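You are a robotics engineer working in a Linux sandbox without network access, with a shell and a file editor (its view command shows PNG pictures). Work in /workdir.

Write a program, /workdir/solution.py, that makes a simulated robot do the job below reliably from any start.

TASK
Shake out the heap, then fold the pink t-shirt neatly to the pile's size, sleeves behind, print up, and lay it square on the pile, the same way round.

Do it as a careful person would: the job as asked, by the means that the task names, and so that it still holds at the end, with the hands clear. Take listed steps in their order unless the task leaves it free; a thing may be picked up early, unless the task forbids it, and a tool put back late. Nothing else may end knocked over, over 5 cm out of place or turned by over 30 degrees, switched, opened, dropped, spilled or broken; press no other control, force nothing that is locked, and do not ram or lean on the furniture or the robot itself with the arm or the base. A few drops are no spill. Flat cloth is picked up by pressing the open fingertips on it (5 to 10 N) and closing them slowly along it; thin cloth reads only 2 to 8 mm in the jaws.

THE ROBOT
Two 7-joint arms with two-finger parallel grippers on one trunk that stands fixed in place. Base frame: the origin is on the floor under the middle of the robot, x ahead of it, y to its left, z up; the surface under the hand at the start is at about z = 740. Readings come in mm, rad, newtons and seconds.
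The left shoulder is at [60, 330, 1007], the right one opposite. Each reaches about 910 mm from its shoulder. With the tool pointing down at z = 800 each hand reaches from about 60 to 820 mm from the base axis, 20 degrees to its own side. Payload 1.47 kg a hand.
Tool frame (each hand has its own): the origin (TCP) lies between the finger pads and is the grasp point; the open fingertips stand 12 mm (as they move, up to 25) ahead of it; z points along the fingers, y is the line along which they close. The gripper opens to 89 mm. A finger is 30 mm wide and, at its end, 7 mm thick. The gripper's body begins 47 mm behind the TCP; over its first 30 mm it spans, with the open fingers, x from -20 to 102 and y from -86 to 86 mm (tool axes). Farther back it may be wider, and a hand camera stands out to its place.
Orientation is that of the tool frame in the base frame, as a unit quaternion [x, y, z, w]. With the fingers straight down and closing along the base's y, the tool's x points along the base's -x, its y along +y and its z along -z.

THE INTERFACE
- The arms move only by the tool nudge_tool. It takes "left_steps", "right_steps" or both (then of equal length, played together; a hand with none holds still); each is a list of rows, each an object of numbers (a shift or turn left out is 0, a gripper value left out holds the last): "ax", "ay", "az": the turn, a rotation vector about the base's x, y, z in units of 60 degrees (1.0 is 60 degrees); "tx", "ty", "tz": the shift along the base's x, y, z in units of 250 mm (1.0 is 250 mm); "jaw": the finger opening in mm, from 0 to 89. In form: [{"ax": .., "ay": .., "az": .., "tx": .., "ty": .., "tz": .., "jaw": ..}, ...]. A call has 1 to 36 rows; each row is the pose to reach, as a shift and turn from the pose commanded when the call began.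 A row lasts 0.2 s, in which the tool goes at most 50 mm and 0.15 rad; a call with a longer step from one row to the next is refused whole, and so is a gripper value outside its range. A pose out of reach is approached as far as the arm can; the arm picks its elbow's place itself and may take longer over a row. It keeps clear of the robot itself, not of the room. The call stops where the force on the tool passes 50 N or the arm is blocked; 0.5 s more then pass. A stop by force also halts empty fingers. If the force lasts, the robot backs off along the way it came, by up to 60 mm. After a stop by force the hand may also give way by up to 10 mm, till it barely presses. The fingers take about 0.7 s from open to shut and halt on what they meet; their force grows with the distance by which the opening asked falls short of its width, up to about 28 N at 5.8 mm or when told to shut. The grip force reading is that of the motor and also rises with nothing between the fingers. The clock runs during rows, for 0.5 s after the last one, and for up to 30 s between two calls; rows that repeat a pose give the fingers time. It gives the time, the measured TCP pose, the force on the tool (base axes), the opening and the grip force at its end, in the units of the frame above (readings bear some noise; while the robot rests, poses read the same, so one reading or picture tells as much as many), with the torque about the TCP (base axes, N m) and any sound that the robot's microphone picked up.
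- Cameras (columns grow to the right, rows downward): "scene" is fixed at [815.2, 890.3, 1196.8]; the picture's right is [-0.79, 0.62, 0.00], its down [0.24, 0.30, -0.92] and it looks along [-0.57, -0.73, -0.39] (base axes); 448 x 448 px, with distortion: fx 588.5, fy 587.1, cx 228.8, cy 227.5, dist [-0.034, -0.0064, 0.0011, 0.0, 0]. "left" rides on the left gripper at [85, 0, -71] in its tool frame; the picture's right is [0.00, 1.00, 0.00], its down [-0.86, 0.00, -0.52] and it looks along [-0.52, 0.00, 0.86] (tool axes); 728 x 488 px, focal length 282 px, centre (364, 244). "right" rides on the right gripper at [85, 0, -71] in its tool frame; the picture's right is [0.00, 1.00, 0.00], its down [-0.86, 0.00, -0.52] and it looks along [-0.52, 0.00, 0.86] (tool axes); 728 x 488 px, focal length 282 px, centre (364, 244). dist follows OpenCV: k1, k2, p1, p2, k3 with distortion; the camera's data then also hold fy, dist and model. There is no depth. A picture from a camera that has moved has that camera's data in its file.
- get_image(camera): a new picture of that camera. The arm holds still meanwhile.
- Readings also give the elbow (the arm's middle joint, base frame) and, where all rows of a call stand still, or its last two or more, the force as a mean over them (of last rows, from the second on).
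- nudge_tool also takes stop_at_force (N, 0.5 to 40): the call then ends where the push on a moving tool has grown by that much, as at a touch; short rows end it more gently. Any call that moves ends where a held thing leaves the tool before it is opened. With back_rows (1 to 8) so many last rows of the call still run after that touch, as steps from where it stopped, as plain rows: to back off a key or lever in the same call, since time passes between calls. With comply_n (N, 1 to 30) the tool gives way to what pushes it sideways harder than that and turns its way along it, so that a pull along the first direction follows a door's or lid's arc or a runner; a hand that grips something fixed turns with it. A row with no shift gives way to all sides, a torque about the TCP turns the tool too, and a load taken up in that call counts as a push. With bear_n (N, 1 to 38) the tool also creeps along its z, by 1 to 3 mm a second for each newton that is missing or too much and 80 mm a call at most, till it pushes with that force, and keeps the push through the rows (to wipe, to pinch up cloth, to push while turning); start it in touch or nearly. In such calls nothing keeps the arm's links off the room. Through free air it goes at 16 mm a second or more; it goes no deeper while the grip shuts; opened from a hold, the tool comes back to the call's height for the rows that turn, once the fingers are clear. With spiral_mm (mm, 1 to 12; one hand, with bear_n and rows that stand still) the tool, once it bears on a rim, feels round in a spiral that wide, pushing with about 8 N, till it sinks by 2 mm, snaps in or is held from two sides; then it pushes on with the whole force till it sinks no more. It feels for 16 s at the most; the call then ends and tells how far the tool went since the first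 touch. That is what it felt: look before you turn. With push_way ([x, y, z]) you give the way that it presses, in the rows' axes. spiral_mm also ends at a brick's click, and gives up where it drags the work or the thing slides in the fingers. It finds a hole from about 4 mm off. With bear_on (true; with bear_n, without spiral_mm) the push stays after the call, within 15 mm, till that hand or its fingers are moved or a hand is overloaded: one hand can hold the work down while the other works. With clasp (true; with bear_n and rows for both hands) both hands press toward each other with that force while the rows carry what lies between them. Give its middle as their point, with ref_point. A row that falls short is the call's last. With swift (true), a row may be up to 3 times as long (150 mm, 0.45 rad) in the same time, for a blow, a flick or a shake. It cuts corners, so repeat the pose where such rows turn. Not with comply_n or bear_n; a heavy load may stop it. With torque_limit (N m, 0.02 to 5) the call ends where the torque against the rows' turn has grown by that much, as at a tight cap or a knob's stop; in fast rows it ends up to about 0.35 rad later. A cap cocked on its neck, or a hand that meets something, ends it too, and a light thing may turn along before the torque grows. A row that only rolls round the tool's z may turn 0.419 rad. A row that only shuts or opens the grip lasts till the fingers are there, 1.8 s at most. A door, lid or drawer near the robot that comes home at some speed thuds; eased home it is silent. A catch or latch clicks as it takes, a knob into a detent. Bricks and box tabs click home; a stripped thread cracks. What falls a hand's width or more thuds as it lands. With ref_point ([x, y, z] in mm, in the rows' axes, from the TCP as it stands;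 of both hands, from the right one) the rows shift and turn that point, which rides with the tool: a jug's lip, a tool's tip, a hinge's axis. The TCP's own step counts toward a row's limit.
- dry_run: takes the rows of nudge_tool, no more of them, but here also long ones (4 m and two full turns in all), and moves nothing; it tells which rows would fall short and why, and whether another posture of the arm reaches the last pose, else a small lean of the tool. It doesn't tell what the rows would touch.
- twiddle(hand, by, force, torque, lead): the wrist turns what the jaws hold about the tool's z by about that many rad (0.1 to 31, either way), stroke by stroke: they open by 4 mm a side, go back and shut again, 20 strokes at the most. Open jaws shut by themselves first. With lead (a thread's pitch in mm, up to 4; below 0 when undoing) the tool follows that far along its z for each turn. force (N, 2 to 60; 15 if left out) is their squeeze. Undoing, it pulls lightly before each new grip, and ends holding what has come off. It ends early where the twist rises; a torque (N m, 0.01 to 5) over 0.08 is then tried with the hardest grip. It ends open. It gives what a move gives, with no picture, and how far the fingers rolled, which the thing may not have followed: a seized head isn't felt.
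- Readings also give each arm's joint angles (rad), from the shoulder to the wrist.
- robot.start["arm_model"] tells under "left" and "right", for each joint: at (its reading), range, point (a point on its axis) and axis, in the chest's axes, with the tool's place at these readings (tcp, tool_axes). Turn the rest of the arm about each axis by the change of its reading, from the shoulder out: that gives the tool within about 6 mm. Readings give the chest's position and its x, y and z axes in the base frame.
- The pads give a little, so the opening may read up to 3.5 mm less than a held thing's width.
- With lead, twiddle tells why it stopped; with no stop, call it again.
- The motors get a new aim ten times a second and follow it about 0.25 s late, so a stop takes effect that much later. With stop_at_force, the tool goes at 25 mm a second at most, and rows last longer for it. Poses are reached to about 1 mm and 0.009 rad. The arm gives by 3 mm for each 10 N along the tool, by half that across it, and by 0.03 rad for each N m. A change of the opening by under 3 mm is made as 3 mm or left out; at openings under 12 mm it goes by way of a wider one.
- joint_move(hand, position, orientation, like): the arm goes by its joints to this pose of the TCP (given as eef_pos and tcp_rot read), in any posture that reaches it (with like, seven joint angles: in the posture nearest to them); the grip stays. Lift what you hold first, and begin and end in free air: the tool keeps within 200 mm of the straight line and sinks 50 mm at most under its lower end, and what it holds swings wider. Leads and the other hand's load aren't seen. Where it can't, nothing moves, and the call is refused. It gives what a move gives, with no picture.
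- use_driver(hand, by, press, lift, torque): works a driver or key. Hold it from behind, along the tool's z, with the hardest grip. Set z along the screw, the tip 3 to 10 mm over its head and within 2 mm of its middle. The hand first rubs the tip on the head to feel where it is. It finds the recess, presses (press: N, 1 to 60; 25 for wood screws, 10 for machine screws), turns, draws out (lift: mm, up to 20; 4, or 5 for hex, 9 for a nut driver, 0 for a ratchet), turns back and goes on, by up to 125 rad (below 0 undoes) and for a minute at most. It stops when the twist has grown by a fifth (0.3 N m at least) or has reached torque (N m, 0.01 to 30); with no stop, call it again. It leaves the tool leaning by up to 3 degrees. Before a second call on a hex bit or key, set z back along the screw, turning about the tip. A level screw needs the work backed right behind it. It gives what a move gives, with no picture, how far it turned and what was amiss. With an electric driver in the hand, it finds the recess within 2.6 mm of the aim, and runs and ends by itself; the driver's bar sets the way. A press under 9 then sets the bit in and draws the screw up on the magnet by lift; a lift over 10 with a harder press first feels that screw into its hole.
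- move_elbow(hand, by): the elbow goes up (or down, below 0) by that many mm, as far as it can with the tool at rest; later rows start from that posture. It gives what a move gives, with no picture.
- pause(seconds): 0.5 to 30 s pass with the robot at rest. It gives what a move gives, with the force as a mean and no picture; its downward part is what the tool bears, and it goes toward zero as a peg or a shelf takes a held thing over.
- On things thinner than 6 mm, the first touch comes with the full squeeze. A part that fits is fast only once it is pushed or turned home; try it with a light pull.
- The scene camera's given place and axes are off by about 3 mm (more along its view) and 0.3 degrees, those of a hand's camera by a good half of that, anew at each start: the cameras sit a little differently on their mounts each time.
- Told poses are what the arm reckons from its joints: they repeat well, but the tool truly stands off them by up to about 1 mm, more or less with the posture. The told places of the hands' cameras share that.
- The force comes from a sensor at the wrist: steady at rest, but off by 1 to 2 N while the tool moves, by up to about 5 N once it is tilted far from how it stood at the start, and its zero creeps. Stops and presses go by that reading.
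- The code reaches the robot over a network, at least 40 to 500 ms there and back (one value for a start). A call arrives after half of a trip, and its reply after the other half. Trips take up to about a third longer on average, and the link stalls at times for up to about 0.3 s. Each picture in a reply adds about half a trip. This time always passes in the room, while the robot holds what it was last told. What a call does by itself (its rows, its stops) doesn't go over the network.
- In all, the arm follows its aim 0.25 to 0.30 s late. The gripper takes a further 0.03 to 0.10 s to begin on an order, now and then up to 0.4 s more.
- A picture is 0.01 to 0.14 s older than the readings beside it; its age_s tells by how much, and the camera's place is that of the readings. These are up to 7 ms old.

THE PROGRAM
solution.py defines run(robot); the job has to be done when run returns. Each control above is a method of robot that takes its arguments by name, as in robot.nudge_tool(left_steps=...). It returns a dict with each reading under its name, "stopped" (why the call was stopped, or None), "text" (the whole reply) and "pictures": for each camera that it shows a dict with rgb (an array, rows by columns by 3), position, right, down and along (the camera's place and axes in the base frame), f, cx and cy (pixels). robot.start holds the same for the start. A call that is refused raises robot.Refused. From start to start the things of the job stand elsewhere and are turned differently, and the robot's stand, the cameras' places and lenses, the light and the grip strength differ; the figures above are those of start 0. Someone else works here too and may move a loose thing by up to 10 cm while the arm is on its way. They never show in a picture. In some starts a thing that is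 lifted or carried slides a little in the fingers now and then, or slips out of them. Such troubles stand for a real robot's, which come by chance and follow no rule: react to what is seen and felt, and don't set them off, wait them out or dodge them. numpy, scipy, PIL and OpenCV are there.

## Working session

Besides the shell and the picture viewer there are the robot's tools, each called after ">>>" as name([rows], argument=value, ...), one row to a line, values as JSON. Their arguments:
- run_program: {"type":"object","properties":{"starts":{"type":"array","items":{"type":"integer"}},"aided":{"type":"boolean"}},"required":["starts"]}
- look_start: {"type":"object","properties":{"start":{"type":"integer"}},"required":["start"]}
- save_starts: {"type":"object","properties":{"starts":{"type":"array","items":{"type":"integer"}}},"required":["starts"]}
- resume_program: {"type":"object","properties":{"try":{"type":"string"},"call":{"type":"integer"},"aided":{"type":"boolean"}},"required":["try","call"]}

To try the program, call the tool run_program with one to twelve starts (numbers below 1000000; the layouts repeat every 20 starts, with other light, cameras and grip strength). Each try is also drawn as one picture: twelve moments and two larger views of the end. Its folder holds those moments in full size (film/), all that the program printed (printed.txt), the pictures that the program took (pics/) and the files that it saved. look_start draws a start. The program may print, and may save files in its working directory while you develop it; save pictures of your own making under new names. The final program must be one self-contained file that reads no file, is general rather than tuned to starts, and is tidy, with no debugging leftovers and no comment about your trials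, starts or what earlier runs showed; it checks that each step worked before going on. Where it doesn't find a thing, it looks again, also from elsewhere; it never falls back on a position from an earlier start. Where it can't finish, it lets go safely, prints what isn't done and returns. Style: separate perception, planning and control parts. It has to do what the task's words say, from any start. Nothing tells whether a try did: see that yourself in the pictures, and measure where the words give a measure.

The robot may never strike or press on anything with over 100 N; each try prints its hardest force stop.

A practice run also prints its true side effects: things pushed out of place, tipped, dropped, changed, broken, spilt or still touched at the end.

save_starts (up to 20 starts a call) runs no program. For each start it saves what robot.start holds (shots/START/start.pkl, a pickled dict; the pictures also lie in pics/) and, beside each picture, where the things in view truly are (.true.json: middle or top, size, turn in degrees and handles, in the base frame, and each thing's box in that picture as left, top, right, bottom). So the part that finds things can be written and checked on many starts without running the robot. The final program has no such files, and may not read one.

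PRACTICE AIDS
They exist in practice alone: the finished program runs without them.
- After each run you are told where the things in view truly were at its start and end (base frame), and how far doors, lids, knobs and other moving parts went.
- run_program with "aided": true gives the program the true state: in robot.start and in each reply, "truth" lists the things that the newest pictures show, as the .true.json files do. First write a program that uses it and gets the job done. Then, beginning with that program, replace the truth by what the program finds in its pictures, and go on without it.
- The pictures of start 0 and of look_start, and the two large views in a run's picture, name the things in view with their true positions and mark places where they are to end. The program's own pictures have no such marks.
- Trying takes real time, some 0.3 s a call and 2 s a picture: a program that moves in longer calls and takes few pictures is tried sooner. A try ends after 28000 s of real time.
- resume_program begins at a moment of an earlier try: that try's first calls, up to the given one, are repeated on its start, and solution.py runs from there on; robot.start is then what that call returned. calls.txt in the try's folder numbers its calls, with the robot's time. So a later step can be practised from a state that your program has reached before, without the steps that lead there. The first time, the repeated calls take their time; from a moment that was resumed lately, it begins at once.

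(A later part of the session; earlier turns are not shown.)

```bash
cd /workdir; sed -n 1,520p solution.py
```

```text
"""Shake out a crumpled t-shirt, fold it to the size of a pile and lay it on that pile.

The robot looks before every step and picks the step from what it sees:
draw the heap out, shake it by two tips, by the cuffs and by the hem till it lies flat with the
print up, fold the hem half behind, fold both sides behind while laying it on the pile, and pat it
flat. A result that is not neat is taken off the pile and done again.

Lengths are in mm, angles in degrees and places in the robot's base frame.
"""
from contextlib import suppress
from dataclasses import dataclass, replace

import cv2
import numpy as np
from scipy import ndimage
from scipy.spatial.transform import Rotation

HANDS = ("left", "right")
SHOULDER = {"left": np.array([60.0, 330.0]), "right": np.array([60.0, -330.0])}
SHOULDER_Z = 1007.0
TABLE_Z = 740.0


class Setback(Exception):
    """A step did not work out, and the job has to be taken up again from a fresh look."""


class Missed(Setback):
    """The fingers shut on nothing, and the shirt lies as it did."""


class NotSeen(Exception):
    """A picture does not show the table."""


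class Stuck(Exception):
    """The job cannot be taken any further."""


def unit(angle):
    return np.array([np.cos(np.radians(angle)), np.sin(np.radians(angle))])


def bearing(vector):
    return float(np.degrees(np.arctan2(vector[1], vector[0])))


def wrapped(angle):
    return (angle + 180.0) % 360.0 - 180.0


def length(vector):
    return float(np.linalg.norm(vector))


@dataclass
class Frame:
    """Axes on the table: "along" runs on a bearing, "across" to the left of it."""
    origin: np.ndarray
    way: float

    def to_table(self, points):
        return self.origin + np.asarray(points, float) @ np.array([unit(self.way), unit(self.way + 90)])

    def from_table(self, points):
        return (np.asarray(points, float) - self.origin) @ np.array([unit(self.way), unit(self.way + 90)]).T

    def shifted(self, along, across=0.0):
        return Frame(self.to_table([along, across]), self.way)

    def halfway_to(self, other):
        return Frame((self.origin + other.origin) / 2, (self.way + other.way) / 2)


# ======================================================================================
# Perception
# ======================================================================================

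CELL = 2.0                                   # side of a cell of the table map
MAP_X = np.arange(200.0, 950.0, CELL)        # rows of the map
MAP_Y = np.arange(-220.0, 1080.0, CELL)      # columns of the map
MAP_XY = np.stack(np.meshgrid(MAP_X, MAP_Y, indexing="ij"), axis=-1)


def to_cells(points):
    """Table points as OpenCV (column, row) coordinates of the map."""
    return ((np.asarray(points) - MAP_XY[0, 0]) / CELL)[..., ::-1]


def from_cells(cells):
    return np.asarray(cells, float)[..., ::-1] * CELL + MAP_XY[0, 0]


def grown(mask, by):
    """The mask grown by so many mm, or shrunk if that is negative."""
    size = 2 * int(round(abs(by) / CELL)) + 1
    change = cv2.dilate if by > 0 else cv2.erode
    return change(mask.astype(np.uint8), cv2.getStructuringElement(cv2.MORPH_ELLIPSE, (size, size))) > 0


def hull_of(points):
    """The mask of the convex hull of table points."""
    hull = cv2.convexHull(np.round(to_cells(points) * 8).astype(np.int32))
    return cv2.fillPoly(np.zeros(MAP_XY.shape[:2], np.uint8), [hull], 1, shift=3) > 0


def within(radius, point):
    return np.linalg.norm(MAP_XY - point, axis=-1) < radius


def area_of(mask):
    return float(mask.sum()) * CELL**2


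def outline_of(mask):
    contours, _ = cv2.findContours(mask.astype(np.uint8), cv2.RETR_EXTERNAL, cv2.CHAIN_APPROX_NONE)
    return from_cells(max(contours, key=cv2.contourArea)[:, 0])


def pieces_of(mask, least_area):
    """The connected parts of a mask, the largest first."""
    labels, _ = ndimage.label(mask)
    pieces = [labels == k for k in 1 + np.flatnonzero(np.bincount(labels.ravel())[1:] * CELL**2 >= least_area)]
    return sorted(pieces, key=area_of, reverse=True)


def without_specks(mask, least_area):
    labels, _ = ndimage.label(mask)
    return mask & (np.bincount(labels.ravel()) * CELL**2 >= least_area)[labels]


class TableView:
    """A hand camera's picture, mapped onto a level plane and sorted by colour."""

    def __init__(self, picture, height=5.0):
        self.picture, self.height = picture, height
        self.camera = np.asarray(picture["position"], float) - [0.0, 0.0, TABLE_Z]
        rgb, self.seen = self._mapped()
        logs = np.log(cv2.GaussianBlur(rgb, (0, 0), 0.6) + 4.0)
        red, blue = logs[..., 0] - logs[..., 1], logs[..., 2] - logs[..., 1]
        greenish = self.seen & (red < -0.03) & (rgb[..., 1] > 35)
        if not greenish.any():
            raise NotSeen
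        # Measured against the table's own colour, hues do not depend on light or camera.
        red, blue = red - np.median(red[greenish]), blue - np.median(blue[greenish])
        light = logs[..., 1] - np.median(logs[..., 1][greenish])
        bare = self.seen & (np.hypot(red, blue) < 0.2) & (light > -1.2)
        self.table = self._table_top(bare)
        pink = without_specks(grown(grown(self.seen & (red > 0.32) & (blue > 0.08) & (light > -1.6), -2), 2), 100)
        # Cloth may hide a corner of the table, so what lies amid pink is no floor either.
        not_floor = self.table | grown(ndimage.binary_fill_holes(grown(pink, 24)), -28)
        self.cloth = self._cloth(pink, not_floor & self.seen & ~bare & (light > -0.9) & ~pink, bare)
        yellowness = (np.median(blue[pink]) if pink.any() else 0.0) - blue
        self.warm_print = self._warm_bands(yellowness * (grown(self.cloth, -4) & not_floor & (red > 0.15)))

    def _mapped(self):
        picture = self.picture
        rays = np.dstack([MAP_XY, np.full(MAP_XY.shape[:2], self.height)]) - self.camera
        depth = np.maximum(rays @ picture["along"], 1e-3)
        across, down = rays @ picture["right"] / depth, rays @ picture["down"] / depth
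        col, row = picture["cx"] + picture["f"] * across, picture["cy"] + picture["f"] * down
        rows, cols = picture["rgb"].shape[:2]
        inside = (col > 1) & (col < cols - 2) & (row > 1) & (row < rows - 2)
        clear_of_open_fingers = (down < 0.155) | ((np.abs(across) < 0.34) & (down < 0.6))
        rgb = cv2.remap(picture["rgb"].astype(np.float32), col.astype(np.float32), row.astype(np.float32),
                        cv2.INTER_LINEAR)
        return rgb, inside & clear_of_open_fingers

    @staticmethod
    def _table_top(bare):
        pieces = pieces_of(grown(bare, -4), 5000)
        if not pieces:
            raise NotSeen
        return hull_of(np.vstack([outline_of(piece) for piece in pieces]))

    @staticmethod
    def _cloth(pink, other_colours, bare):
        """Pink, with the colours of the print in it or at its edge."""
        printed = grown(grown(other_colours, -4), 4) & grown(pink, 40)
        cloth = grown(grown(pink | printed, 3), -3)
        holes = ndimage.binary_fill_holes(cloth) & ~cloth
        return cloth | (holes & ~grown(grown(holes & bare, -8), 10))

    @staticmethod
    def _warm_bands(yellowness):
        """The print's orange and yellow, measured against the strongest nearby, as sunlight pales them."""
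        strongest = ndimage.maximum_filter(yellowness, int(36 / CELL))
        bands = (strongest > 0.38) & (yellowness > np.clip(0.45 * strongest, 0.25, 0.38))
        return without_specks(grown(grown(bands, 2), -2), 200)

    def near_edge(self):
        """The x of the table's edge on the robot's side."""
        return float(MAP_XY[self.table][:, 0].min()) - 4.0

    def appears_at(self, points, height):
        """Where points of that height show in the map."""
        share = (self.camera[2] - self.height) / (self.camera[2] - height)
        return self.camera[:2] + (np.asarray(points) - self.camera[:2]) * share


def find_print(view, mask):
    """The print's arch, if all of it shows: a frame at its centre that points to the collar."""
    points = MAP_XY[view.warm_print & mask]
    if len(points) * CELL**2 < 900.0:
        return None
    middle = points.mean(axis=0)
    offsets = points - middle
    terms = np.column_stack([2 * offsets, np.ones(len(points))])
    circle = np.linalg.lstsq(terms, (offsets**2).sum(axis=1), rcond=None)[0]
    centre, radius = middle + circle[:2], np.sqrt(circle[2] + circle[:2] @ circle[:2])
    spreads, axes = np.linalg.eigh(np.cov(offsets.T))
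    is_half_ring = np.std(np.linalg.norm(points - centre, axis=1)) < 0.17 * radius
    if not (is_half_ring and 34.0 < radius < 56.0 and 0.68 < np.sqrt(spreads[1]) / radius < 0.82):
        return None
    return Frame(centre, bearing(axes[:, 0] * np.sign(axes[:, 0] @ (middle - centre))))


def height_of(point, view, other_point, other_view):
    """The height of a thing that shows at a point in one view and at another in a second view."""
    def slope(point, view):
        return (point - view.camera[:2]) / (view.camera[2] - view.height)

    slopes = slope(point, view) - slope(other_point, other_view)
    gap = point + slope(point, view) * view.height - other_point - slope(other_point, other_view) * other_view.height
    return float(gap @ slopes / (slopes @ slopes))


@dataclass
class Pile:
    """Folded shirts, as seen from above."""
    frame: Frame            # at the middle, pointing to the collar
    size: np.ndarray        # along and across
    height: float
    print_frame: Frame
    outline: np.ndarray     # in its own frame

    def corners(self, margin=0.0):
        return self.frame.to_table((self.size / 2 + margin) * [[1, 1], [1, -1], [-1, -1], [-1, 1]])

    def distance_to(self, points):
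        beyond = np.maximum(np.abs(self.frame.from_table(points)) - self.size / 2, 0.0)
        return np.linalg.norm(beyond, axis=-1)

    def silhouette(self, view):
        corners = self.corners(10.0)
        return hull_of(np.vstack([view.appears_at(corners, 0.0), view.appears_at(corners, self.height)]))

    def topped(self):
        """The room that it takes up with a badly folded shirt on it."""
        return replace(self, size=self.size + 40.0, height=self.height + 45.0)

    def found_again(self, picture):
        """The pile where its print shows now, or as it was if the print is covered."""
        found = find_print(TableView(picture, self.height), within(170.0, self.print_frame.origin))
        if found is None:
            return self
        return replace(self, frame=found.shifted(*self.print_frame.from_table(self.frame.origin)), print_frame=found)


def printed_packets(view):
    """The pieces of cloth that are small and show the whole print, each with the print's frame."""
    pieces = [piece for piece in pieces_of(view.cloth, 18000) if area_of(piece) < 52000]
    prints = [find_print(view, piece) for piece in pieces]
    return [(piece, found) for piece, found in zip(pieces, prints) if found is not None]


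def squareness(mask):
    return area_of(mask) / np.prod(cv2.minAreaRect(outline_of(mask).astype(np.float32))[1])


def find_pile(picture_from_above, view_from_aside):
    """The squarest packet that lies print up; the two pictures together give its height."""
    view = TableView(picture_from_above, 40.0)
    packets = printed_packets(view)
    if not packets:
        return None
    mask, print_frame = max(packets, key=lambda packet: squareness(packet[0]))
    print_aside = find_print(view_from_aside, within(110.0, view_from_aside.appears_at(print_frame.origin, 40.0)))
    if print_aside is None:
        return None
    height = height_of(print_frame.to_table([30, 0]), view, print_aside.to_table([30, 0]), view_from_aside)
    view = TableView(picture_from_above, height)
    mask = max(pieces_of(view.cloth, 1000), key=lambda piece: area_of(piece & mask))
    print_frame = find_print(view, mask)
    if print_frame is None:
        return None
    local = print_frame.from_table(outline_of(mask))
    low, high = local.min(axis=0), local.max(axis=0)
    middle = (low + high) / 2
    return Pile(print_frame.shifted(*middle), high - low, height, print_frame, local - middle)


@dataclass
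class Shirt:
    view: TableView
    mask: np.ndarray
    outline: np.ndarray

    @property
    def centre(self):
        return MAP_XY[self.mask].mean(axis=0)

    def farthest(self, way, among=None):
        """The point of the outline that lies farthest along a bearing."""
        points = self.outline if among is None else among
        reach = points @ unit(way)
        best = points[np.argmax(reach)]
        return points[(reach > reach.max() - 2.0) & (np.linalg.norm(points - best, axis=1) < 20.0)].mean(axis=0)

    def tip_near(self, point, way, radius=50.0):
        """The same, on the stretch of the outline that is nearest to a point."""
        distances = np.linalg.norm(self.outline - point, axis=1)
        return self.farthest(way, self.outline[distances < distances.min() + radius])

    def inward(self, point, depth):
        """A point that lies so far inside the outline from a point on it."""
        way = MAP_XY[self.mask & within(30.0, point)].mean(axis=0) - point
        return point + way / max(length(way), 1e-6) * depth

    def sides(self, frame, start, end):
        """How far across a frame the right and the left edge lie, over a stretch along it."""
        local = frame.from_table(MAP_XY[self.mask])
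        rows = [local[np.abs(local[:, 0] - along) < CELL, 1] for along in np.linspace(start, end, 7)]
        return np.median([(row.min(), row.max()) if len(row) else (0.0, 0.0) for row in rows], axis=0)

    def back_edge(self, frame, across):
        """How far along a frame the back edge lies, at a place across it."""
        return self.sides(Frame(frame.origin, frame.way - 90), -across - 15, -across + 15)[0]

    def collar_end(self, frame):
        """How far along a frame that points to the collar the collar reaches."""
        local = frame.from_table(self.outline)
        return local[np.abs(local[:, 1]) < 70, 0].max(initial=0.0)


def find_shirt(view, pile):
    """The largest piece of cloth apart from the pile."""
    pieces = pieces_of(grown(grown(view.cloth & ~pile.silhouette(view), -3), 3), 6000)
    return Shirt(view, pieces[0], outline_of(pieces[0])) if pieces else None


# One half of a t-shirt as it lies flat: (along the body from the hem, across from its middle).
HEM, ARMPIT, CUFF_LOW, CUFF_TOP, SHOULDER_END, COLLAR_SIDE, COLLAR_BACK = np.array(
    [[0, 138], [225, 140], [228, 187], [288, 205], [325, 130], [378, 43], [371, 0]], float)
PATTERN_STEP = 6.0
PATTERN_AXIS = np.arange(-60, 61) * PATTERN_STEP
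PATTERN_GRID = np.stack(np.meshgrid(PATTERN_AXIS, PATTERN_AXIS, indexing="ij"), axis=-1)


def pattern(origin, *half):
    """A symmetric shape drawn on the pattern grid, with its origin at that place."""
    shape = np.vstack([half, np.array(half)[::-1] * [1, -1]]) + origin
    cells = ((shape - PATTERN_AXIS[0]) / PATTERN_STEP)[:, ::-1]
    image = np.zeros(PATTERN_GRID.shape[:2], np.uint8)
    return cv2.fillPoly(image, [np.round(cells * 8).astype(np.int32)], 1, shift=3) > 0


def best_match(shirt, weights, margin, elsewhere):
    """The frame in which the shirt's cells weigh the most, and that weight."""
    kernel = (weights - elsewhere).astype(np.float32)[margin:-margin, margin:-margin]
    mask, centre, best = shirt.mask.astype(np.float32), shirt.centre, (None, -np.inf)
    for way in range(-180, 180, 3):
        frame = Frame(centre, float(way))
        cells = to_cells(frame.to_table(PATTERN_GRID)).astype(np.float32)
        turned = cv2.remap(mask, cells[..., 0], cells[..., 1], cv2.INTER_LINEAR)
        scores = cv2.matchTemplate(turned, kernel, cv2.TM_CCORR) + elsewhere * turned.sum()
        place = np.unravel_index(np.argmax(scores), scores.shape)
        if scores[place] > best[1]:
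            best = frame.shifted(*(np.array(place) - margin) * PATTERN_STEP), float(scores[place])
    return best


def match_flat_shape(shirt):
    """Where the flat shape fits best, as a frame in the middle of the hem, and how well (1 is perfect)."""
    origin = np.array([-190.0, 0.0])
    body = pattern(origin, HEM, ARMPIT, SHOULDER_END, COLLAR_SIDE, COLLAR_BACK)
    flat = pattern(origin, HEM, ARMPIT, CUFF_LOW, CUFF_TOP, SHOULDER_END, COLLAR_SIDE, COLLAR_BACK)
    near_sleeve = ndimage.binary_dilation(flat & ~body, iterations=5)
    frame, score = best_match(shirt, np.where(flat, 1.0, np.where(near_sleeve, 0.0, -1.5)), 20, -1.5)
    return frame.shifted(*origin), score / flat.sum()


def match_hem(shirt):
    """The same for the square end of the body alone."""
    origin = np.array([-60.0, 0.0])
    end = pattern(origin, HEM, HEM + [110, 0])
    rim = end & ~pattern(origin, HEM + [36, -36], HEM + [110, -36])
    around = pattern(origin, HEM + [-36, 36], HEM + [110, 36]) & ~end
    frame, score = best_match(shirt, np.where(rim, 1.0, np.where(around, -1.0, 0.0)), 28, 0.0)
    return frame.shifted(*origin), score / rim.sum()


def flat_print_up(shirt, frame, fit):
    """A frame at the middle of the chest if the shirt lies open with its print up and undistorted."""
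    print_frame = find_print(shirt.view, shirt.mask)
    if fit < 0.84 or print_frame is None:
        return None
    skew = wrapped(print_frame.way - frame.way)
    chest = Frame(print_frame.origin, frame.way + skew / 2)
    right, left = shirt.sides(chest, -110.0, -45.0)
    smooth = (abs(skew) < 10 and abs(left + right) < 30 and left - right > 2 * HEM[1] - 20
              and 132 < shirt.collar_end(chest) < 170)
    return chest if smooth else None


@dataclass
class Half:
    """The shirt with its hem half folded behind."""
    frame: Frame            # on the fold below the middle of the print, pointing to the collar
    length: float
    left_reach: float       # how far the left sleeve sticks out from the middle


def find_half(shirt, pile):
    """The shirt as a Half, if it is folded squarely to the pile's length."""
    print_frame = find_print(shirt.view, shirt.mask)
    if print_frame is None:
        return None
    right, left = shirt.back_edge(print_frame, -90.0), shirt.back_edge(print_frame, 90.0)
    skew = bearing([180.0, right - left])
    frame = Frame(print_frame.to_table([(right + left) / 2, 0.0]), print_frame.way + skew / 2)
    outline = frame.from_table(shirt.outline)
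    half = Half(frame, shirt.collar_end(frame), outline[:, 1].max())
    right, left = shirt.sides(frame, 10.0, 25.0)
    beside_collar = outline[np.abs(outline[:, 1]) < pile.size[1] / 2 + 20]
    square = (abs(skew) < 7 and min(left, -right) > HEM[1] - 22 and -12 < half.length - pile.size[0] < 23
              and beside_collar[:, 0].max() < half.length + 8)
    return half if square else None


def faults_of(stack, pile):
    """What is amiss with the shirt that tops a stack, against the pile as it was without it."""
    edges = pile.frame.from_table(stack.frame.to_table(stack.outline))
    print_offset = pile.print_frame.from_table(stack.print_frame.origin)
    checks = {"it is not on the pile": stack.height - pile.height > 6,
              "it is not flat": stack.height - pile.height < 45,
              "it is turned": abs(wrapped(stack.frame.way - pile.frame.way)) < 9,
              "it is off the middle": abs(print_offset[1]) < 17 and abs(print_offset[0]) < 24,
              "it is too large": (np.ptp(edges, axis=0) - pile.size).max() < 28,
              "it overhangs": (np.abs(edges) - pile.size / 2).max() < 19}
    return [fault for fault, fine in checks.items() if not fine]


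# ======================================================================================
# Planning
# ======================================================================================

FINGERTIP = 24.0            # the fingertips' place ahead of the TCP when they are nearly shut
FINGER_WIDTH = 30.0
WRIST_TO_TIP = (271.0, 76.0)  # from the wrist's centre: along the tool and across it
EASY_STRETCH = 620.0        # shoulder to wrist; the arm is straight at 649
LEANS = np.arange(0.0, 61.0, 1.0)
OPEN, PINCH_JAW = 89.0, 40.0


def stretches(hand, point, height, toward=None, tilt=(0.0, 0.0)):
    """How far the wrist is from the shoulder when the fingers lean by each of LEANS, on top of a tilt."""
    offset = np.append(np.asarray(point) - SHOULDER[hand], TABLE_Z + height - SHOULDER_Z)
    leans = np.radians(np.outer(LEANS, unit(bearing(offset) if toward is None else toward)) + tilt)
    angles = np.linalg.norm(leans, axis=1, keepdims=True)
    fingers = np.hstack([leans * np.sinc(angles / np.pi), -np.cos(angles)])
    along = fingers @ offset
    return np.hypot(along - WRIST_TO_TIP[0], np.sqrt(offset @ offset - along**2) - WRIST_TO_TIP[1])


def least_lean(hand, point, height, toward=None, tilt=(0.0, 0.0)):
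    stretch = stretches(hand, point, height, toward, tilt)
    return float(LEANS[np.argmax(stretch <= max(EASY_STRETCH, stretch.min()))])


def outward(hand, point):
    return bearing(np.asarray(point) - SHOULDER[hand])


def right_reaches(point):
    return length(point - SHOULDER["right"]) < 855.0


@dataclass
class Pose:
    """Where a hand's fingertips are, and how the hand stands."""
    point: np.ndarray
    height: float           # above the table
    heading: float          # bearing of the camera's side; the fingers close across it
    lean: np.ndarray        # the way the fingers lean, as long as their angle to the vertical
    jaw: float

    def rotation(self):
        lean = Rotation.from_rotvec([self.lean[1], -self.lean[0], 0.0], degrees=True)
        return lean * Rotation.from_euler("xz", [180.0, self.heading], degrees=True)

    def tcp(self):
        return np.append(self.point, TABLE_Z + self.height) - self.rotation().apply([0, 0, FINGERTIP])

    def toward(self, other, share):
        mine, others = vars(self), vars(other)
        return Pose(**{name: mine[name] + (others[name] - mine[name]) * share for name in mine})

    def raised(self, by):
        return replace(self, height=self.height + by)


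def reaching(hand, point, height, heading=None, jaw=0.0, tilt=(0.0, 0.0)):
    """A pose that leans away from the shoulder no more than its reach calls for."""
    out = outward(hand, point)
    lean = unit(out) * least_lean(hand, point, height, tilt=tilt) + tilt
    return Pose(np.asarray(point, float), height, out if heading is None else heading, lean, jaw)


def pinching(hand, point, heading, jaw):
    """A pose on the table with both fingertips level, heading as near as may be to the one asked."""
    out = outward(hand, point)
    turn = wrapped(heading - out)
    if least_lean(hand, point, 60.0) > 0 or abs(turn) > 140:
        turn = (turn + 90) % 180 - 90
    while abs(turn) > 1 and least_lean(hand, point, 60.0, out + turn) > least_lean(hand, point, 60.0) + 6:
        turn -= np.sign(turn)
    lean = least_lean(hand, point, 60.0, out + turn)
    to_lower_corner = FINGER_WIDTH / 2 * np.cos(np.radians(lean)) * min(lean / 35.0, 1.0)
    return Pose(point + unit(out + turn) * to_lower_corner, 0.0, out + turn, unit(out + turn) * lean, jaw)
```

```bash
cd /workdir; sed -n 520,860p solution.py
```

```text
    return Pose(point + unit(out + turn) * to_lower_corner, 0.0, out + turn, unit(out + turn) * lean, jaw)


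ASIDE = {"left": reaching("left", [400.0, 650.0], 400.0, jaw=OPEN),
         "right": reaching("right", [360.0, -200.0], 330.0, jaw=OPEN)}


def line_way(right_point, left_point):
    """The bearing from the right hand to the left one, counted without a jump where the arms can go."""
    return 90.0 + wrapped(bearing(left_point - right_point) - 90.0)


def can_span(right_point, left_point):
    """Whether both hands get there without one arm having to pass over the other."""
    most_turn = 110.0 if length(left_point - right_point) < 330.0 else 78.0
    return right_reaches(right_point) and abs(line_way(right_point, left_point) - 90.0) < most_turn


class Span:
    """Both hands at two points of the shirt, their fingers closing across the line between them.

    Its place is a frame with the right hand at the origin and the left one straight across.
    """

    def __init__(self, right_point, left_point, end_way):
        way = line_way(right_point, left_point)
        turn = end_way + 90.0 - way
        self.pinches = {}
        for hand, point, easy_heading in (("right", right_point, 55.0), ("left", left_point, 30.0)):
            self.pinches[hand] = min(
                (pinching(hand, point, heading, PINCH_JAW) for heading in (way, way + 180.0)),
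                key=lambda pose: abs(pose.heading - outward(hand, point)) + abs(pose.heading + turn - easy_heading))
        right, left = self.pinches["right"].point, self.pinches["left"].point
        self.frame = Frame(right, line_way(right, left) - 90.0)
        self.width = length(left - right)

    def at(self, frame, height):
        turn = frame.way - self.frame.way
        return {hand: reaching(hand, frame.to_table([0.0, across]), height, self.pinches[hand].heading + turn)
                for hand, across in (("right", 0.0), ("left", self.width))}

    def lift_to(self, frame, height):
        return [self.at(self.frame, 60.0), self.at(self.frame.halfway_to(frame), 30.0 + height / 2),
                self.at(frame, height)]


@dataclass
class Stroke:
    """A way of laying down what hangs from both hands: they sink while they come toward the robot."""
    length: float
    height: float
    end_height: float
    way: float              # the bearing that suits it best, from its end to its start
    rim: list               # corners of the cloth's side toward the pile, seen from the right hand's end

    def end(self, width, table_edge, pile):
        """The frame in which it ends within both arms' reach and clear of the pile."""
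        rim = np.vstack([np.linspace(a, b, 8) for a, b in zip(self.rim, self.rim[1:])])

        def cost(frame):
            crowding = max(0.0, 35.0 - pile.distance_to(frame.to_table(rim)).min())
            stretch = max(stretches(hand, frame.to_table([along, across]), height).min()
                          for hand, across in (("right", 0.0), ("left", width))
                          for along, height in ((0.0, 0.0), (self.length, self.height)))
            return (max(stretch, EASY_STRETCH) + 1.5 * crowding + 0.4 * abs(frame.way - self.way)
                    + 0.03 * abs(frame.origin[1] - 300.0))

        return min((Frame(np.array([table_edge + 35.0, y]), way)
                    for y in np.arange(260.0, 450.0, 10.0) for way in np.arange(-40.0, 1.0, 2.5)), key=cost)

    def stations(self, span, end):
        top = span.at(end.shifted(self.length), self.height)
        return [top, top, span.at(end, self.end_height)]


WIDE_STROKE = Stroke(380.0, 380.0, 22.0, -20.0, [[0, -20], [100, -20], [150, 50], [350, 50]])
LONG_STROKE = Stroke(430.0, 425.0, 20.0, -20.0, [[0, -15], [200, -15], [230, -80], [360, -80]])
HALVING_STROKE = Stroke(290.0, 235.0, 16.0, -2.5, [[0, -15], [40, -68], [190, -68]])
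SHAKING_PLACE = Frame(np.array([400.0, 290.0]), -20.0)
SHAKING_HEIGHT = 490.0


def plan_turn(span, table_edge, pile):
    """Lays the hem along the reach of the right arm, so that the hands can change corners."""
    ends = [Frame(np.array([table_edge + 35.0, y]), -105.0) for y in np.arange(320.0, 400.0, 10.0)]
    hem = np.linspace([10.0, 0.0], [10.0, span.width + 10.0], 12)
    end = next((end for end in ends if pile.distance_to(end.to_table(hem)).min() > 45.0), ends[-1])
    start = end.shifted(-120.0)
    return end, [span.at(SHAKING_PLACE.halfway_to(end), 430.0), span.at(start, 330.0), span.at(start, 130.0),
                 span.at(end, 20.0)]


class SideFolds:
    """Folds both sides of a Half behind it while laying it on the pile.

    The hands lift it by the line of its right fold. The hanging left side is laid face down on
    the pile, and the middle is drawn back over it, which sweeps the right side under as well.
    """
    TILT = 12.0             # the hands lean apart to make room for each other
    SIDE_TILTS = {"right": 35.0, "left": -25.0}  # and sideways, where the left arm passes over the right hand
    TWIST = 1.5             # the collar's end is drawn farther than the fold's; this evens it out
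    JAW = 50.0

    def __init__(self, half, pile):
        self.pile = pile
        self.middle = half.frame.shifted(half.length / 2)
        self.edge = pile.size[1] / 2
        self.fold = -(self.edge - 5.0)
        both_halves_end = min(half.length - 38.0, COLLAR_BACK[0] - half.length - 17.0)
        self.alongs = {"right": 18.0 - half.length / 2, "left": both_halves_end - half.length / 2}
        # Without a sleeve to land first and hold it back, the side would come down too far out.
        self.sleeve_lack = 0.35 * np.clip(CUFF_TOP[1] - 10.0 - half.left_reach, 0.0, 35.0)

    def _at(self, frame, across, height):
        points = {hand: frame.to_table([along, across]) for hand, along in self.alongs.items()}
        in_line = np.clip(1.2 - (frame.way - outward("left", points["right"])) / 50.0, 0.0, 1.0)
        aloft = np.clip((height - 50.0) / 130.0, 0.0, 1.0)
        axes = Frame(np.zeros(2), frame.way)
        return {hand: reaching(hand, points[hand], height, frame.way + turn,
                               tilt=axes.to_table([tilt, self.SIDE_TILTS[hand] * in_line * aloft]))
                for hand, turn, tilt in (("right", 180.0, self.TILT), ("left", 0.0, -self.TILT))}

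    def pinches(self):
        """Both hands on the line of the fold, or None if the right one cannot get there."""
        poses = self._at(self.middle, self.fold, 0.0)
        point = poses["right"].point
        for way in self.middle.way + np.arange(0.0, 31.0, 3.0):
            lean = np.clip(least_lean("right", point, 60.0, way), self.TILT, 28.0)
            if np.interp(lean, LEANS, stretches("right", point, 20.0, way)) < EASY_STRETCH + 15.0:
                return {"right": Pose(point, 0.0, way + 180.0, unit(way) * lean, self.JAW),
                        "left": replace(poses["left"], jaw=self.JAW)}
        return None

    def lift(self):
        return [self._at(self.middle, self.fold + across, height)
                for across, height in ((0.0, 50.0), (18.0, 180.0), (-15.0, self.pile.height + 320.0))]

    def _over_pile(self, *path):
        frame = Frame(self.pile.frame.origin, self.pile.frame.way + self.TWIST).shifted(2.0, 2.0)
        return [self._at(frame, across, self.pile.height + height) for across, height in path]

    def carry(self):
        return self._over_pile((11.0 - self.edge - self.sleeve_lack, 315.0))

    def lay_left_side(self):
        turn = (self.edge + 41.0 - self.sleeve_lack, 120.0)
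        return self._over_pile((-4.0 - self.sleeve_lack, 250.0), turn, turn)

    def lay_middle(self):
        return self._over_pile((self.edge + 16.0, 125.0), (self.edge - 44.0, 120.0), (5.0, 100.0),
                               (42.0 - self.edge, 45.0), (22.0 - self.edge, 22.0))

    def release(self):
        """The fingers open to the right alone, so that they push no ridge into the top."""
        opened, = self._over_pile((12.0 - self.edge, 24.0))
        return {hand: replace(pose, jaw=30.0) for hand, pose in opened.items()}


def plan_pats(pile):
    """Where the right hand's parted fingertips press the folds flat: the middle first, then the sides."""
    shares = [[-0.58, 0.0], [0.25, -0.73], [-0.58, -0.73], [0.25, 0.7], [-0.58, 0.72], [-0.62, 0.45]]
    return [reaching("right", point, pile.height, pile.frame.way + 90.0, 55.0)
            for point in pile.frame.to_table(pile.size / 2 * shares)]


@dataclass
class Step:
    kind: str               # "draw", "stretch", "cuffs", "hem", "turn", "halve" or "place"
    tips: tuple = ()        # points of the outline to take it by: the right hand's and the left's, or the left's alone
    half: Half = None

    def points(self, shirt, misses):
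        """Where to pinch: the more often the fingers have missed, the deeper inside the outline."""
        depth = 11.0 + 7.0 * misses
        if self.kind == "halve":
            right, left = self.tips
            inward = unit(bearing(left - right)) * depth
            return [right + inward, left - inward]
        return [shirt.inward(tip, depth) for tip in self.tips]


def longest_chord(shirt):
    outline = shirt.outline[::3]
    pairs = sorted(((a, outline[np.argmax(np.linalg.norm(outline - a, axis=1))]) for a in outline),
                   key=lambda pair: -length(pair[0] - pair[1]))
    pairs = [pair for pair in pairs[:len(pairs) // 4] if can_span(*pair)]
    return Step("stretch", pairs[0]) if pairs else None


def by_the_cuffs(shirt, frame):
    upper = shirt.outline[frame.from_table(shirt.outline)[:, 0] > ARMPIT[0] - 35.0]
    right, left = (shirt.farthest(frame.way + turn, upper) for turn in (-65.0, 65.0))
    pairs = [pair for pair in ((right, left), (left, right)) if can_span(*pair)]
    return Step("cuffs", pairs[0]) if pairs and length(left - right) > 1.5 * CUFF_TOP[1] else None


def by_the_hem(shirt, hem, print_up):
    """The face that is up stays up if each hand takes the corner on its own side of the hem's frame."""
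    right, left = (shirt.tip_near(hem.to_table(HEM * [1, side]), hem.way - 180.0 - 45.0 * side) for side in (-1, 1))
    if abs(length(left - right) - 2 * HEM[1]) > 45.0:
        return None
    good, bad = ((right, left), (left, right)) if print_up else ((left, right), (right, left))
    if can_span(*good):
        return Step("hem", good)
    return Step("turn", bad) if can_span(*bad) else None


def across_the_middle(shirt, chest, pile):
    """The fold goes as far below the print as on the pile's shirts, less what its bend adds."""
    fold = pile.print_frame.from_table(pile.frame.origin)[0] - pile.size[0] / 2 + 5.0
    right, left = shirt.sides(chest, fold - 40.0, fold)
    points = tuple(chest.to_table([[fold, right], [fold, left]]))
    return Step("halve", points) if abs(chest.way) < 50.0 and can_span(*points) else None


def by_a_tip(shirt, hung_way):
    """The tip that hung lowest, or else the one that sticks out most, is most likely a corner."""
    if hung_way is None:
        tip = shirt.outline[np.argmax(np.linalg.norm(shirt.outline - shirt.centre, axis=1))]
    else:
        tip = shirt.farthest(hung_way)
    return Step("draw", (tip,))


def candidate_steps(shirt, pile, done, laid):
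    """Steps for the shirt as it lies, the most advanced first; those that cannot be done are None.

    done lists the kinds of the steps so far; laid is the frame in which the last one ended.
    """
    last = done[-1] if done else None
    half = find_half(shirt, pile)
    if half is not None and abs(half.frame.way) < 35.0 and SideFolds(half, pile).pinches():
        yield Step("place", half=half)
    frame, fit = match_flat_shape(shirt)
    chest = flat_print_up(shirt, frame, fit)
    if chest is not None:
        yield across_the_middle(shirt, chest, pile)
    if last == "turn":
        yield by_the_hem(shirt, Frame(laid.to_table([0.0, HEM[1] - 8.0]), laid.way + 180.0), True)
    if "draw" in done[-8:-1] and last != "draw":
        hem, hem_fit = match_hem(shirt)
        if hem_fit > 0.85 and done[-2:] != ["hem", "hem"]:
            print_up = fit < 0.78 or area_of(shirt.view.warm_print & shirt.mask) > 500.0
            yield by_the_hem(shirt, hem, print_up)
        if fit > 0.57 and done[-2:] != ["cuffs", "cuffs"]:
            yield by_the_cuffs(shirt, frame)
    if last in ("draw", "halve"):
        yield longest_chord(shirt)
    yield by_a_tip(shirt, None if laid is None else laid.way)


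def choose_step(shirt, pile, done, laid, failed):
    """failed lists the kinds of the steps that were tried in vain on the shirt as it lies."""
    steps = (step for step in candidate_steps(shirt, pile, done, laid)
             if step is not None and failed.count(step.kind) < 2)
    return next(steps, None) or by_a_tip(shirt, 100.0 * len(failed))


# ======================================================================================
# Control
# ======================================================================================

HELD_OPENING = 1.2      # shut fingers read more than this with cloth between them


class Arms:
    """Moves the hands through poses and keeps their latest readings."""

    def __init__(self, robot):
        self.robot = robot
        self.readings = robot.start
        self.pose = {hand: self._measured(hand) for hand in HANDS}

    def _measured(self, hand):
        rotation = Rotation.from_quat(self.readings[hand + "_tcp_rot"])
        fingers = rotation.apply([0, 0, 1])
        tip = np.array(self.readings[hand + "_eef_pos"]) + FINGERTIP * fingers
        lean = unit(bearing(fingers)) * np.degrees(np.arctan2(length(fingers[:2]), -fingers[2]))
        upright = Rotation.from_rotvec([-lean[1], lean[0], 0.0], degrees=True) * rotation
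        out = outward(hand, tip[:2])
        heading = out + wrapped(bearing(upright.apply([1, 0, 0])) - out)
        return Pose(tip[:2], tip[2] - TABLE_Z, heading, lean, self.readings[hand + "_opening"])

    def force(self, hand):
        return np.array(self.readings[hand + "_wrist_force"], float)

    def holds(self, hand):
        return self.pose[hand].jaw == 0 and self.readings[hand + "_opening"] > HELD_OPENING

    def check_grip(self, hands):
        if not all(self.holds(hand) for hand in hands):
            raise Setback("the cloth has left the fingers")

    def picture(self, hand):
        return self.robot.get_image(camera=hand)["pictures"][hand]

    def move(self, *stations, step=46.0, **options):
        """Goes through stations, each a {hand: Pose}, by rows of at most step mm.

        A row that is just out of reach is left out. Returns whether a touch that was asked for
        ended the move; any other stop is a Setback.
        """
        turn = 0.42 if options.get("swift") else 0.14
        rows, shortfalls = self._rows(stations, step, turn), 0
        while rows:
            count = min(len(rows), 36)
            while any(abs(row[hand].heading - self.pose[hand].heading) > 150 for row in rows[:count] for hand in row):
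                count -= 1
            if self._play(rows[:count], options):
                rows = rows[count:]
                continue
            if self.readings["stopped"] and "stop_at_force" in options:
                return True
            shortfalls += 1
            if self.readings["stopped"] or shortfalls > 3:
                raise Setback("a move was cut short: " + (self.readings["stopped"] or "out of reach"))
            gaps = [sum(length(row[hand].tcp() - self.pose[hand].tcp()) for hand in row) for row in rows[:count]]
            rows = self._rows(rows[int(np.argmin(gaps)) + 2:] or rows[-1:], step * 1.01, turn * 1.01)
        return False

    def attempt(self, *stations):
        """Moves as far as the arms get."""
        with suppress(Setback):
            self.move(*stations)

    def _rows(self, stations, step, turn):
        now = {hand: self.pose[hand] for hand in HANDS if any(hand in station for station in stations)}
        rows = []
        for station in filter(None, stations):
            goal = {**now, **station}
            count = 1
            for hand in now:
                angle = np.radians(abs(goal[hand].heading - now[hand].heading)
                                   + length(goal[hand].lean - now[hand].lean))
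                count = max(count, angle / turn, length(goal[hand].tcp() - now[hand].tcp()) / step)
            count = int(np.ceil(count))
            rows += [{hand: now[hand].toward(goal[hand], (k + 1) / count) for hand in now} for k in range(count)]
            now = goal
        return rows

    def _steps(self, rows):
```

```bash
cd /workdir; sed -n 860,1173p solution.py
```

```text
    def _steps(self, rows):
        steps = {}
        for hand in rows[0]:
            base = self.pose[hand]
            origin, unturn, jaw = base.tcp(), base.rotation().inv(), base.jaw
            steps[hand + "_steps"] = []
            for pose in (row[hand] for row in rows):
                values = np.append((pose.tcp() - origin) / 250.0,
                                   (pose.rotation() * unturn).as_rotvec(degrees=True) / 60.0)
                step = dict(zip(("tx", "ty", "tz", "ax", "ay", "az"), values.tolist()))
                if abs(pose.jaw - jaw) > 1e-6:
                    step["jaw"] = jaw = float(np.clip(pose.jaw, 0.0, OPEN))
                steps[hand + "_steps"].append(step)
        return steps

    def _play(self, rows, options):
        """Plays rows in one call and returns whether the hands got to the last of them."""
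        try:
            self.readings = self.robot.nudge_tool(**self._steps(rows), **options)
        except self.robot.Refused as refusal:
            raise Setback(f"a move was refused: {refusal}") from refusal
        arrived = not self.readings["stopped"] and all(
            length(self._measured(hand).tcp() - goal.tcp()) < 12.0 for hand, goal in rows[-1].items())
        for hand, goal in rows[-1].items():
            if not arrived or "out of reach" in self.readings["text"]:
                measured = self._measured(hand)
                turned = (measured.rotation() * goal.rotation().inv()).magnitude() > 0.03
                goal = replace(measured if turned else goal, point=measured.point, height=measured.height,
                               jaw=goal.jaw if arrived or goal.jaw == self.pose[hand].jaw else measured.jaw)
            self.pose[hand] = goal
        return arrived

    def right_the_elbows(self):
        """Brings an elbow that has wandered to one side back up, with its hand at rest."""
        for hand, pose in self.pose.items():
            angles = list(self.readings[hand + "_joint angles"])
            if abs(angles[2]) > 0.7:
                swing = -np.sign(SHOULDER[hand][1]) * np.radians(outward(hand, pose.point))
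                angles[:5] = float(swing), 0.0, 0.0, angles[3], 0.0
                with suppress(self.robot.Refused):
                    self.readings = self.robot.joint_move(hand=hand, position=pose.tcp().tolist(),
                                                          orientation=pose.rotation().as_quat().tolist(), like=angles)

    def pinch(self, poses, thickness):
        """Presses the open fingertips on cloth of at most that thickness and shuts them slowly."""
        self.move({hand: pose.raised(thickness + 65.0) for hand, pose in poses.items()},
                  {hand: pose.raised(thickness + 0.25 * length(pose.lean)) for hand, pose in poses.items()})
        for hand, pose in poses.items():
            self.move({hand: pose.raised(-12.0)}, stop_at_force=5.0)
        self.move(*[{hand: replace(self.pose[hand].raised(-depth), jaw=poses[hand].jaw * share) for hand in poses}
                    for depth, share in ((1.7, 1.0), (1.4, 0.7), (1.1, 0.4), (0.8, 0.0))])
        if not all(self.holds(hand) for hand in poses):
            raise Missed("the fingers shut on nothing")

    def pat(self, hand, pose):
        """Presses lightly on the cloth that lies under a pose, and lifts off again."""
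        self.move({hand: pose.raised(70.0)}, {hand: pose.raised(40.0)})
        self.move({hand: pose.raised(-8.0)}, stop_at_force=5.0)
        self.move({hand: pose.raised(70.0)})

    def carry(self, *stations, **options):
        """Moves with the cloth in the fingers and makes sure that it still is."""
        self.move(*stations, **options)
        self.check_grip(stations[-1])

    def pull_taut(self, way, most):
        """Draws the left hand along a bearing till the cloth is straight, and returns its width."""
        def tension():
            return (self.force("right") - self.force("left"))[:2] @ unit(way) / 2

        start, slack = self.pose["left"], tension()
        goal = reaching("left", start.point + unit(way) * most, start.height, start.heading)
        for _ in range(4):
            touched = self.move({"left": goal}, stop_at_force=1.6)
            self.check_grip(HANDS)
            if not touched or tension() - slack > 0.7:
                break
        return length(self.pose["left"].point - self.pose["right"].point)

    def shake(self, hands, depth, times=2):
        top = {hand: self.pose[hand] for hand in hands}
        low = {hand: pose.raised(-depth) for hand, pose in top.items()}
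        self.carry(*[low, low, top, top] * times, step=145.0, swift=True)


# ======================================================================================
# The job
# ======================================================================================

MOST_STEPS = 60
MOST_PLACINGS = 4
# Where the left camera looks over the table and the right one down on the pile; the later pairs are second tries.
VIEWPOINTS = (([506.0, 480.0], [420.0, 50.0]), ([506.0, 380.0], [350.0, -20.0]), ([470.0, 680.0], [520.0, 120.0]))
LOOKING_LEAN = np.array([15.0, 0.0])


class Job:
    def __init__(self, robot):
        self.arms = Arms(robot)
        self.pile = None
        self.table_edge = None
        self.done = []          # the kinds of the steps so far
        self.laid = None        # the frame in which the last of them laid the shirt down
        self.failed = []        # the kinds of the steps that were tried in vain since then

    def clear_of_the_cloth(self):
        return {hand: reaching(hand, pose.point, max(pose.height + 20.0, 130.0), pose.heading, pose.jaw, pose.lean)
                for hand, pose in self.arms.pose.items() if pose.height < 250.0}

    def stand_back(self, left_point, right_point):
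        arms = self.arms
        arms.move(self.clear_of_the_cloth(), {"left": Pose(np.array(left_point), 477.0, 0.0, LOOKING_LEAN, OPEN),
                                              "right": Pose(np.array(right_point), 350.0, 0.0, LOOKING_LEAN, OPEN)})
        arms.right_the_elbows()

    def take_pictures(self, left_point, right_point):
        """The left camera's view of the table and the right camera's picture from above."""
        self.stand_back(left_point, right_point)
        return TableView(self.arms.picture("left")), self.arms.picture("right")

    def may_be_on_the_pile(self):
        return "place" in self.done[-1:] + self.failed

    def look(self):
        """Finds the pile and returns the shirt beside it, if there is one."""
        for viewpoint in VIEWPOINTS:
            with suppress(NotSeen):
                view, from_above = self.take_pictures(*viewpoint)
                if self.pile is None:
                    self.pile, self.table_edge = find_pile(from_above, view), view.near_edge()
                if self.pile and find_shirt(view, self.pile.topped() if self.may_be_on_the_pile() else self.pile):
                    self.pile = self.pile.found_again(from_above)
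                    return find_shirt(view, self.pile)
        if self.pile is None:
            raise Stuck("the pile is not to be seen")
        return None

    def inspect(self):
        """What is amiss with the shirt on the pile; a fault has to hold up to a second look."""
        faults, middle = ["it does not lie square with its print up"], self.pile.frame.origin
        for shift in (0.0, 40.0):
            with suppress(NotSeen):
                view, from_above = self.take_pictures([506.0, 400.0 + shift], middle - [57.0 - shift, 0.0])
                stack = find_pile(from_above, view)
                faults = faults if stack is None else faults_of(stack, self.pile)
            if not faults:
                break
        return faults

    def shake_and_draw_out(self):
        """Shakes what the left hand holds and draws it out over the table."""
        arms = self.arms
        end = np.array([self.table_edge + 110.0, max(330.0, self.pile.corners()[:, 1].max() + 120.0)])
        held = arms.pose["left"]
        arms.carry({"left": reaching("left", held.point, max(held.height, 240.0), held.heading)},
                   {"left": reaching("left", [450.0, 500.0], 540.0, 75.0)})
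        arms.shake(["left"], 130.0)
        arms.carry({"left": reaching("left", end + unit(75.0) * 450.0, 480.0, 75.0)},
                   {"left": reaching("left", end, 18.0, 75.0)})

    def take_off_the_pile(self):
        pile, misses = self.pile, self.failed.count("draw")
        if not self.may_be_on_the_pile():
            raise Stuck("the shirt is not to be seen")
        if misses > 3:
            raise Stuck("the shirt lies untidily on the pile and gives the fingers no hold")
        self.failed.append("draw")
        self.arms.move({"right": ASIDE["right"]})
        point = pile.frame.to_table(pile.size / 2 - 35.0 - 18.0 * misses)
        pinch = pinching("left", point, pile.frame.way, PINCH_JAW)
        self.arms.pinch({"left": pinch.raised(pile.height)}, 50.0)
        self.shake_and_draw_out()

    def shake_out(self, points):
        """Lifts the shirt by two points, pulls it taut between them and shakes it."""
        arms = self.arms
        span = Span(*points, SHAKING_PLACE.way)
        arms.pinch(span.pinches, 18.0)
        arms.carry(*span.lift_to(SHAKING_PLACE, SHAKING_HEIGHT))
        span.width = arms.pull_taut(SHAKING_PLACE.way + 90.0, max(490.0 - span.width, 10.0)) - 7.0
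        arms.carry(span.at(SHAKING_PLACE, SHAKING_HEIGHT))
        arms.shake(HANDS, 100.0)
        return span

    def spread(self, points):
        span = self.shake_out(points)
        stroke = WIDE_STROKE if span.width > 2 * HEM[1] + 110.0 else LONG_STROKE
        end = stroke.end(span.width, self.table_edge, self.pile)
        self.arms.carry(*stroke.stations(span, end), step=40.0)
        return end

    def turn(self, points):
        span = self.shake_out(points)
        end, stations = plan_turn(span, self.table_edge, self.pile)
        self.arms.carry(*stations)
        return end

    def halve(self, points):
        """Lifts the shirt by the line of the fold and lays it down with the hem half underneath."""
        span = Span(*points, HALVING_STROKE.way)
        end = HALVING_STROKE.end(span.width, self.table_edge - 10.0, self.pile)
        self.arms.pinch(span.pinches, 15.0)
        self.arms.carry(span.at(span.frame, 40.0), span.at(span.frame, 250.0), step=35.0)
        self.arms.carry(*HALVING_STROKE.stations(span, end), step=35.0)
        return end

    def place(self, half):
        arms, folds = self.arms, SideFolds(half, self.pile)
        arms.pinch(folds.pinches(), 22.0)
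        arms.carry(*folds.lift(), *folds.carry(), step=35.0)
        arms.carry(*folds.carry() * 3, *folds.lay_left_side(), step=25.0)
        arms.carry(*folds.lay_middle(), step=25.0)
        arms.move(folds.release())

    def pat_flat(self):
        with suppress(Setback):
            self.stand_back(VIEWPOINTS[0][0], self.pile.frame.origin)
            for pose in plan_pats(self.pile):
                self.arms.pat("right", pose)

    def do(self, step, shirt):
        """Does a step and returns the frame in which two hands laid the shirt down, if they did."""
        points = step.points(shirt, self.failed.count(step.kind))
        self.failed.append(step.kind)
        if step.kind == "draw":
            self.arms.pinch({"left": pinching("left", points[0], bearing(points[0] - shirt.centre), PINCH_JAW)}, 25.0)
            return self.shake_and_draw_out()
        if step.kind == "place":
            return self.place(step.half)
        return {"turn": self.turn, "halve": self.halve}.get(step.kind, self.spread)(points)

    def let_go(self, hands=HANDS):
        self.arms.attempt({hand: replace(self.arms.pose[hand], jaw=PINCH_JAW)
                           for hand in hands if self.arms.pose[hand].jaw < 20.0})

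    def withdraw(self, hand):
        """Takes a hand out of the other arm's way, off to its own side."""
        arms = self.arms
        self.let_go([hand])
        pose = arms.pose[hand]
        arms.attempt({hand: reaching(hand, pose.point, max(pose.height + 10.0, 110.0), pose.heading, pose.jaw)})
        sideways = arms.pose[hand].point + np.sign(SHOULDER[hand]) * [0.0, 100.0]
        arms.attempt({hand: replace(arms.pose[hand], point=sideways)}, {hand: ASIDE[hand]})

    def recover(self):
        """Lays whatever hangs from the hands on the free part of the table and parts the arms."""
        arms = self.arms
        lifted = [hand for hand in HANDS if arms.holds(hand) and arms.pose[hand].height > 35.0]
        if not lifted:
            self.let_go()
        for hand in reversed(HANDS):
            if hand not in lifted[:1]:
                self.withdraw(hand)
        with suppress(Setback):
            if "left" in lifted:
                self.shake_and_draw_out()
                self.note("draw")
            elif lifted:
                held = arms.pose["right"]
                arms.carry(*({"right": reaching("right", point, height, held.heading)} for point, height in (
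                    (held.point, max(held.height, 450.0)), ([520.0, 330.0], 400.0), ([420.0, 380.0], 40.0))))
                self.note("drop")
        self.let_go()

    def note(self, kind, laid=None):
        self.done.append(kind)
        self.laid, self.failed = laid, []

    def advance(self):
        """Looks, does one step and returns what is still amiss."""
        shirt = self.look()
        if shirt is None:
            self.take_off_the_pile()
            kind, laid = "draw", None
        else:
            step = choose_step(shirt, self.pile, self.done, self.laid, self.failed)
            kind, laid = step.kind, self.do(step, shirt)
        self.let_go()
        self.note(kind, laid)
        if kind != "place":
            return ["it is not folded"]
        self.pat_flat()
        return self.inspect()

    def run(self):
        """Returns what is amiss with the shirt in the end."""
        faults = ["it is not folded"]
        for _ in range(MOST_STEPS):
            try:
                faults = self.advance()
            except Missed:
                self.let_go()
                continue
            except Setback as setback:
                print("Starting afresh:", setback)
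                self.recover()
                continue
            if not faults or self.done.count("place") >= MOST_PLACINGS:
                break
        return faults

    def leave(self):
        self.let_go()
        self.arms.attempt(self.clear_of_the_cloth())


def run(robot):
    job = Job(robot)
    try:
        faults = job.run()
    except Stuck as reason:
        faults = [str(reason)]
    job.leave()
    print("Not done: " + "; ".join(faults) if faults else "The shirt lies folded on the pile.")
```

```bash
cd /workdir; ls runs | tail -5; ls dev; cat dev/fin2.py; cat /tmp/reg4.py; cat /tmp/v3.py
```

```text
031_start310
031_start311
031_start313
031_start316
031_start319
build.sh
coll.py
crop.py
exp.sh
fin.py
fin.sh
fin2.py
kin.py
lib0.py
light.py
mock.py
mont.py
old
pat.py
pile.py
replay.py
res.py
seq.py
side.py
src
steps.py
stereo.py
sub.py
sum.sh
td.py
util.py
"""fin2.py COLS W NNN [left]: last picture of each run (mapped at z=803) with the true pile outline and +25 mm"""
import sys,glob,re,json; sys.path.insert(0,'/workdir/dev')
from util import *
from mont import mont
ims=[];names=[];W=int(sys.argv[2]); cam=sys.argv[4] if len(sys.argv)>4 else 'right'
for d in sorted(sum([glob.glob(f'/workdir/runs/{a}*') for a in sys.argv[3].split(',')],[])):
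    s=int(d.split('start')[-1])
    T=json.load(open(f'/workdir/shots/{s%20}/pics/000_right.true.json'))['things']
    P=sorted([t for t in T if 'folded' in t['name']],key=lambda t:-t['centre'][2])[0]
    a=np.radians(P['yaw']+90); R=np.array([[np.cos(a),np.sin(a)],[-np.sin(a),np.cos(a)]]); c=np.array(P['centre'][:2])
    p=load(sorted(glob.glob(d+f'/pics/*{cam}.png'))[int(sys.argv[5]) if len(sys.argv)>5 else -1]); g=np.linspace(135,-135,W); U,V=np.meshgrid(g,g,indexing='ij'); X=c+np.stack([U,V],-1)@R
    u,v,_=project(p,np.dstack([X,np.full_like(U,803 if cam=='right' else 790)])); im=cv2.remap(p['rgb'],u.astype('f4'),v.astype('f4'),cv2.INTER_CUBIC)[:,:,::-1].copy()
    k=lambda x:int((135-x)/270*W)
    if cam=='right':
        cv2.rectangle(im,(k(90),k(99.5)),(k(-90),k(-99.5)),(0,255,255),1); cv2.rectangle(im,(k(115),k(124.5)),(k(-115),k(-124.5)),(0,0,255),1)
    ims.append(im); names.append(str(s))
mont(ims,int(sys.argv[1]),W,'/workdir/view/m.png',names)
import sys,glob; sys.path.insert(0,'/workdir/dev'); sys.path.insert(0,'/workdir'); sys.path.insert(0,'/tmp')
from util import *
import solution as S, sol_old as O
D=[]; big=[]
for f in sorted(glob.glob('/workdir/runs/02[3-4]_*/pics/*t.png')+glob.glob('/workdir/runs/03[01]_*/pics/*t.png')):
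    if '/000_' in f: continue
    p=load(f); h=5. if 'left' in f else 55.
    a=S.TableView(p,h); b=O.TableView(p,h)
    m=S.without_specks(a.cloth,6000); n=S.without_specks(b.cloth,6000)
    if 'left' in f: big.append((S.area_of(m&~n),S.area_of(n&~m),f[14:]))
    for m in S.pieces_of(b.cloth,15000):
        fa,fb=S.find_print(a,m),O.find_print(b,m)
        if (fa is None)!=(fb is None): print(f[14:],'new' if fa else 'LOST',S.area_of(m),S.area_of(a.warm_print&m),S.area_of(b.warm_print&m))
        elif fa: D.append([*fb.from_table(fa.origin),S.wrapped(fa.way-fb.way)])
        elif 'left' in f and (S.area_of(a.warm_print&m)>500)!=(S.area_of(b.warm_print&m)>500): print(f[14:],'area',S.area_of(a.warm_print&m),S.area_of(b.warm_print&m))
D=np.array(D); print(len(D),D.mean(0).round(2),D.std(0).round(2),np.abs(D).max(0).round(1))
print(len(big),'gain',sorted(big)[-5:]); print('loss',sorted([b for b in big if '310' not in b[2]],key=lambda b:b[1])[-8:], sum(b[1]>500 for b in big))
import sys; sys.path.insert(0,'/workdir/dev'); sys.path.insert(0,'/workdir'); sys.path.insert(0,'/tmp')
from util import *
import solution as S, sol_old as O
from mont import mont
ims=[];names=[]
for f in sys.argv[1:]:
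    r,n=f.split('/'); p=load(f'/workdir/runs/{r[:3]}_start{r[4:]}/pics/{n}.png'); h=5. if 'left' in f else 55.
    a=S.TableView(p,h); b=O.TableView(p,h)
    rgb,_=a._mapped(); im=rgb.astype('u1').copy()
    d=S.without_specks(b.cloth,6000)&~a.cloth
    im[d&~S.grown(d,-2)]=(0,0,255)
    c=S.to_cells(S.MAP_XY[S.pieces_of(d,1)[0]].mean(0)).astype(int).clip(80)
    ims.append(im[c[1]-80:c[1]+80,c[0]-80:c[0]+80][::-1,::-1,::-1].copy()); names.append(f)
mont(ims,6,220,'/workdir/view/m.png',names)
```

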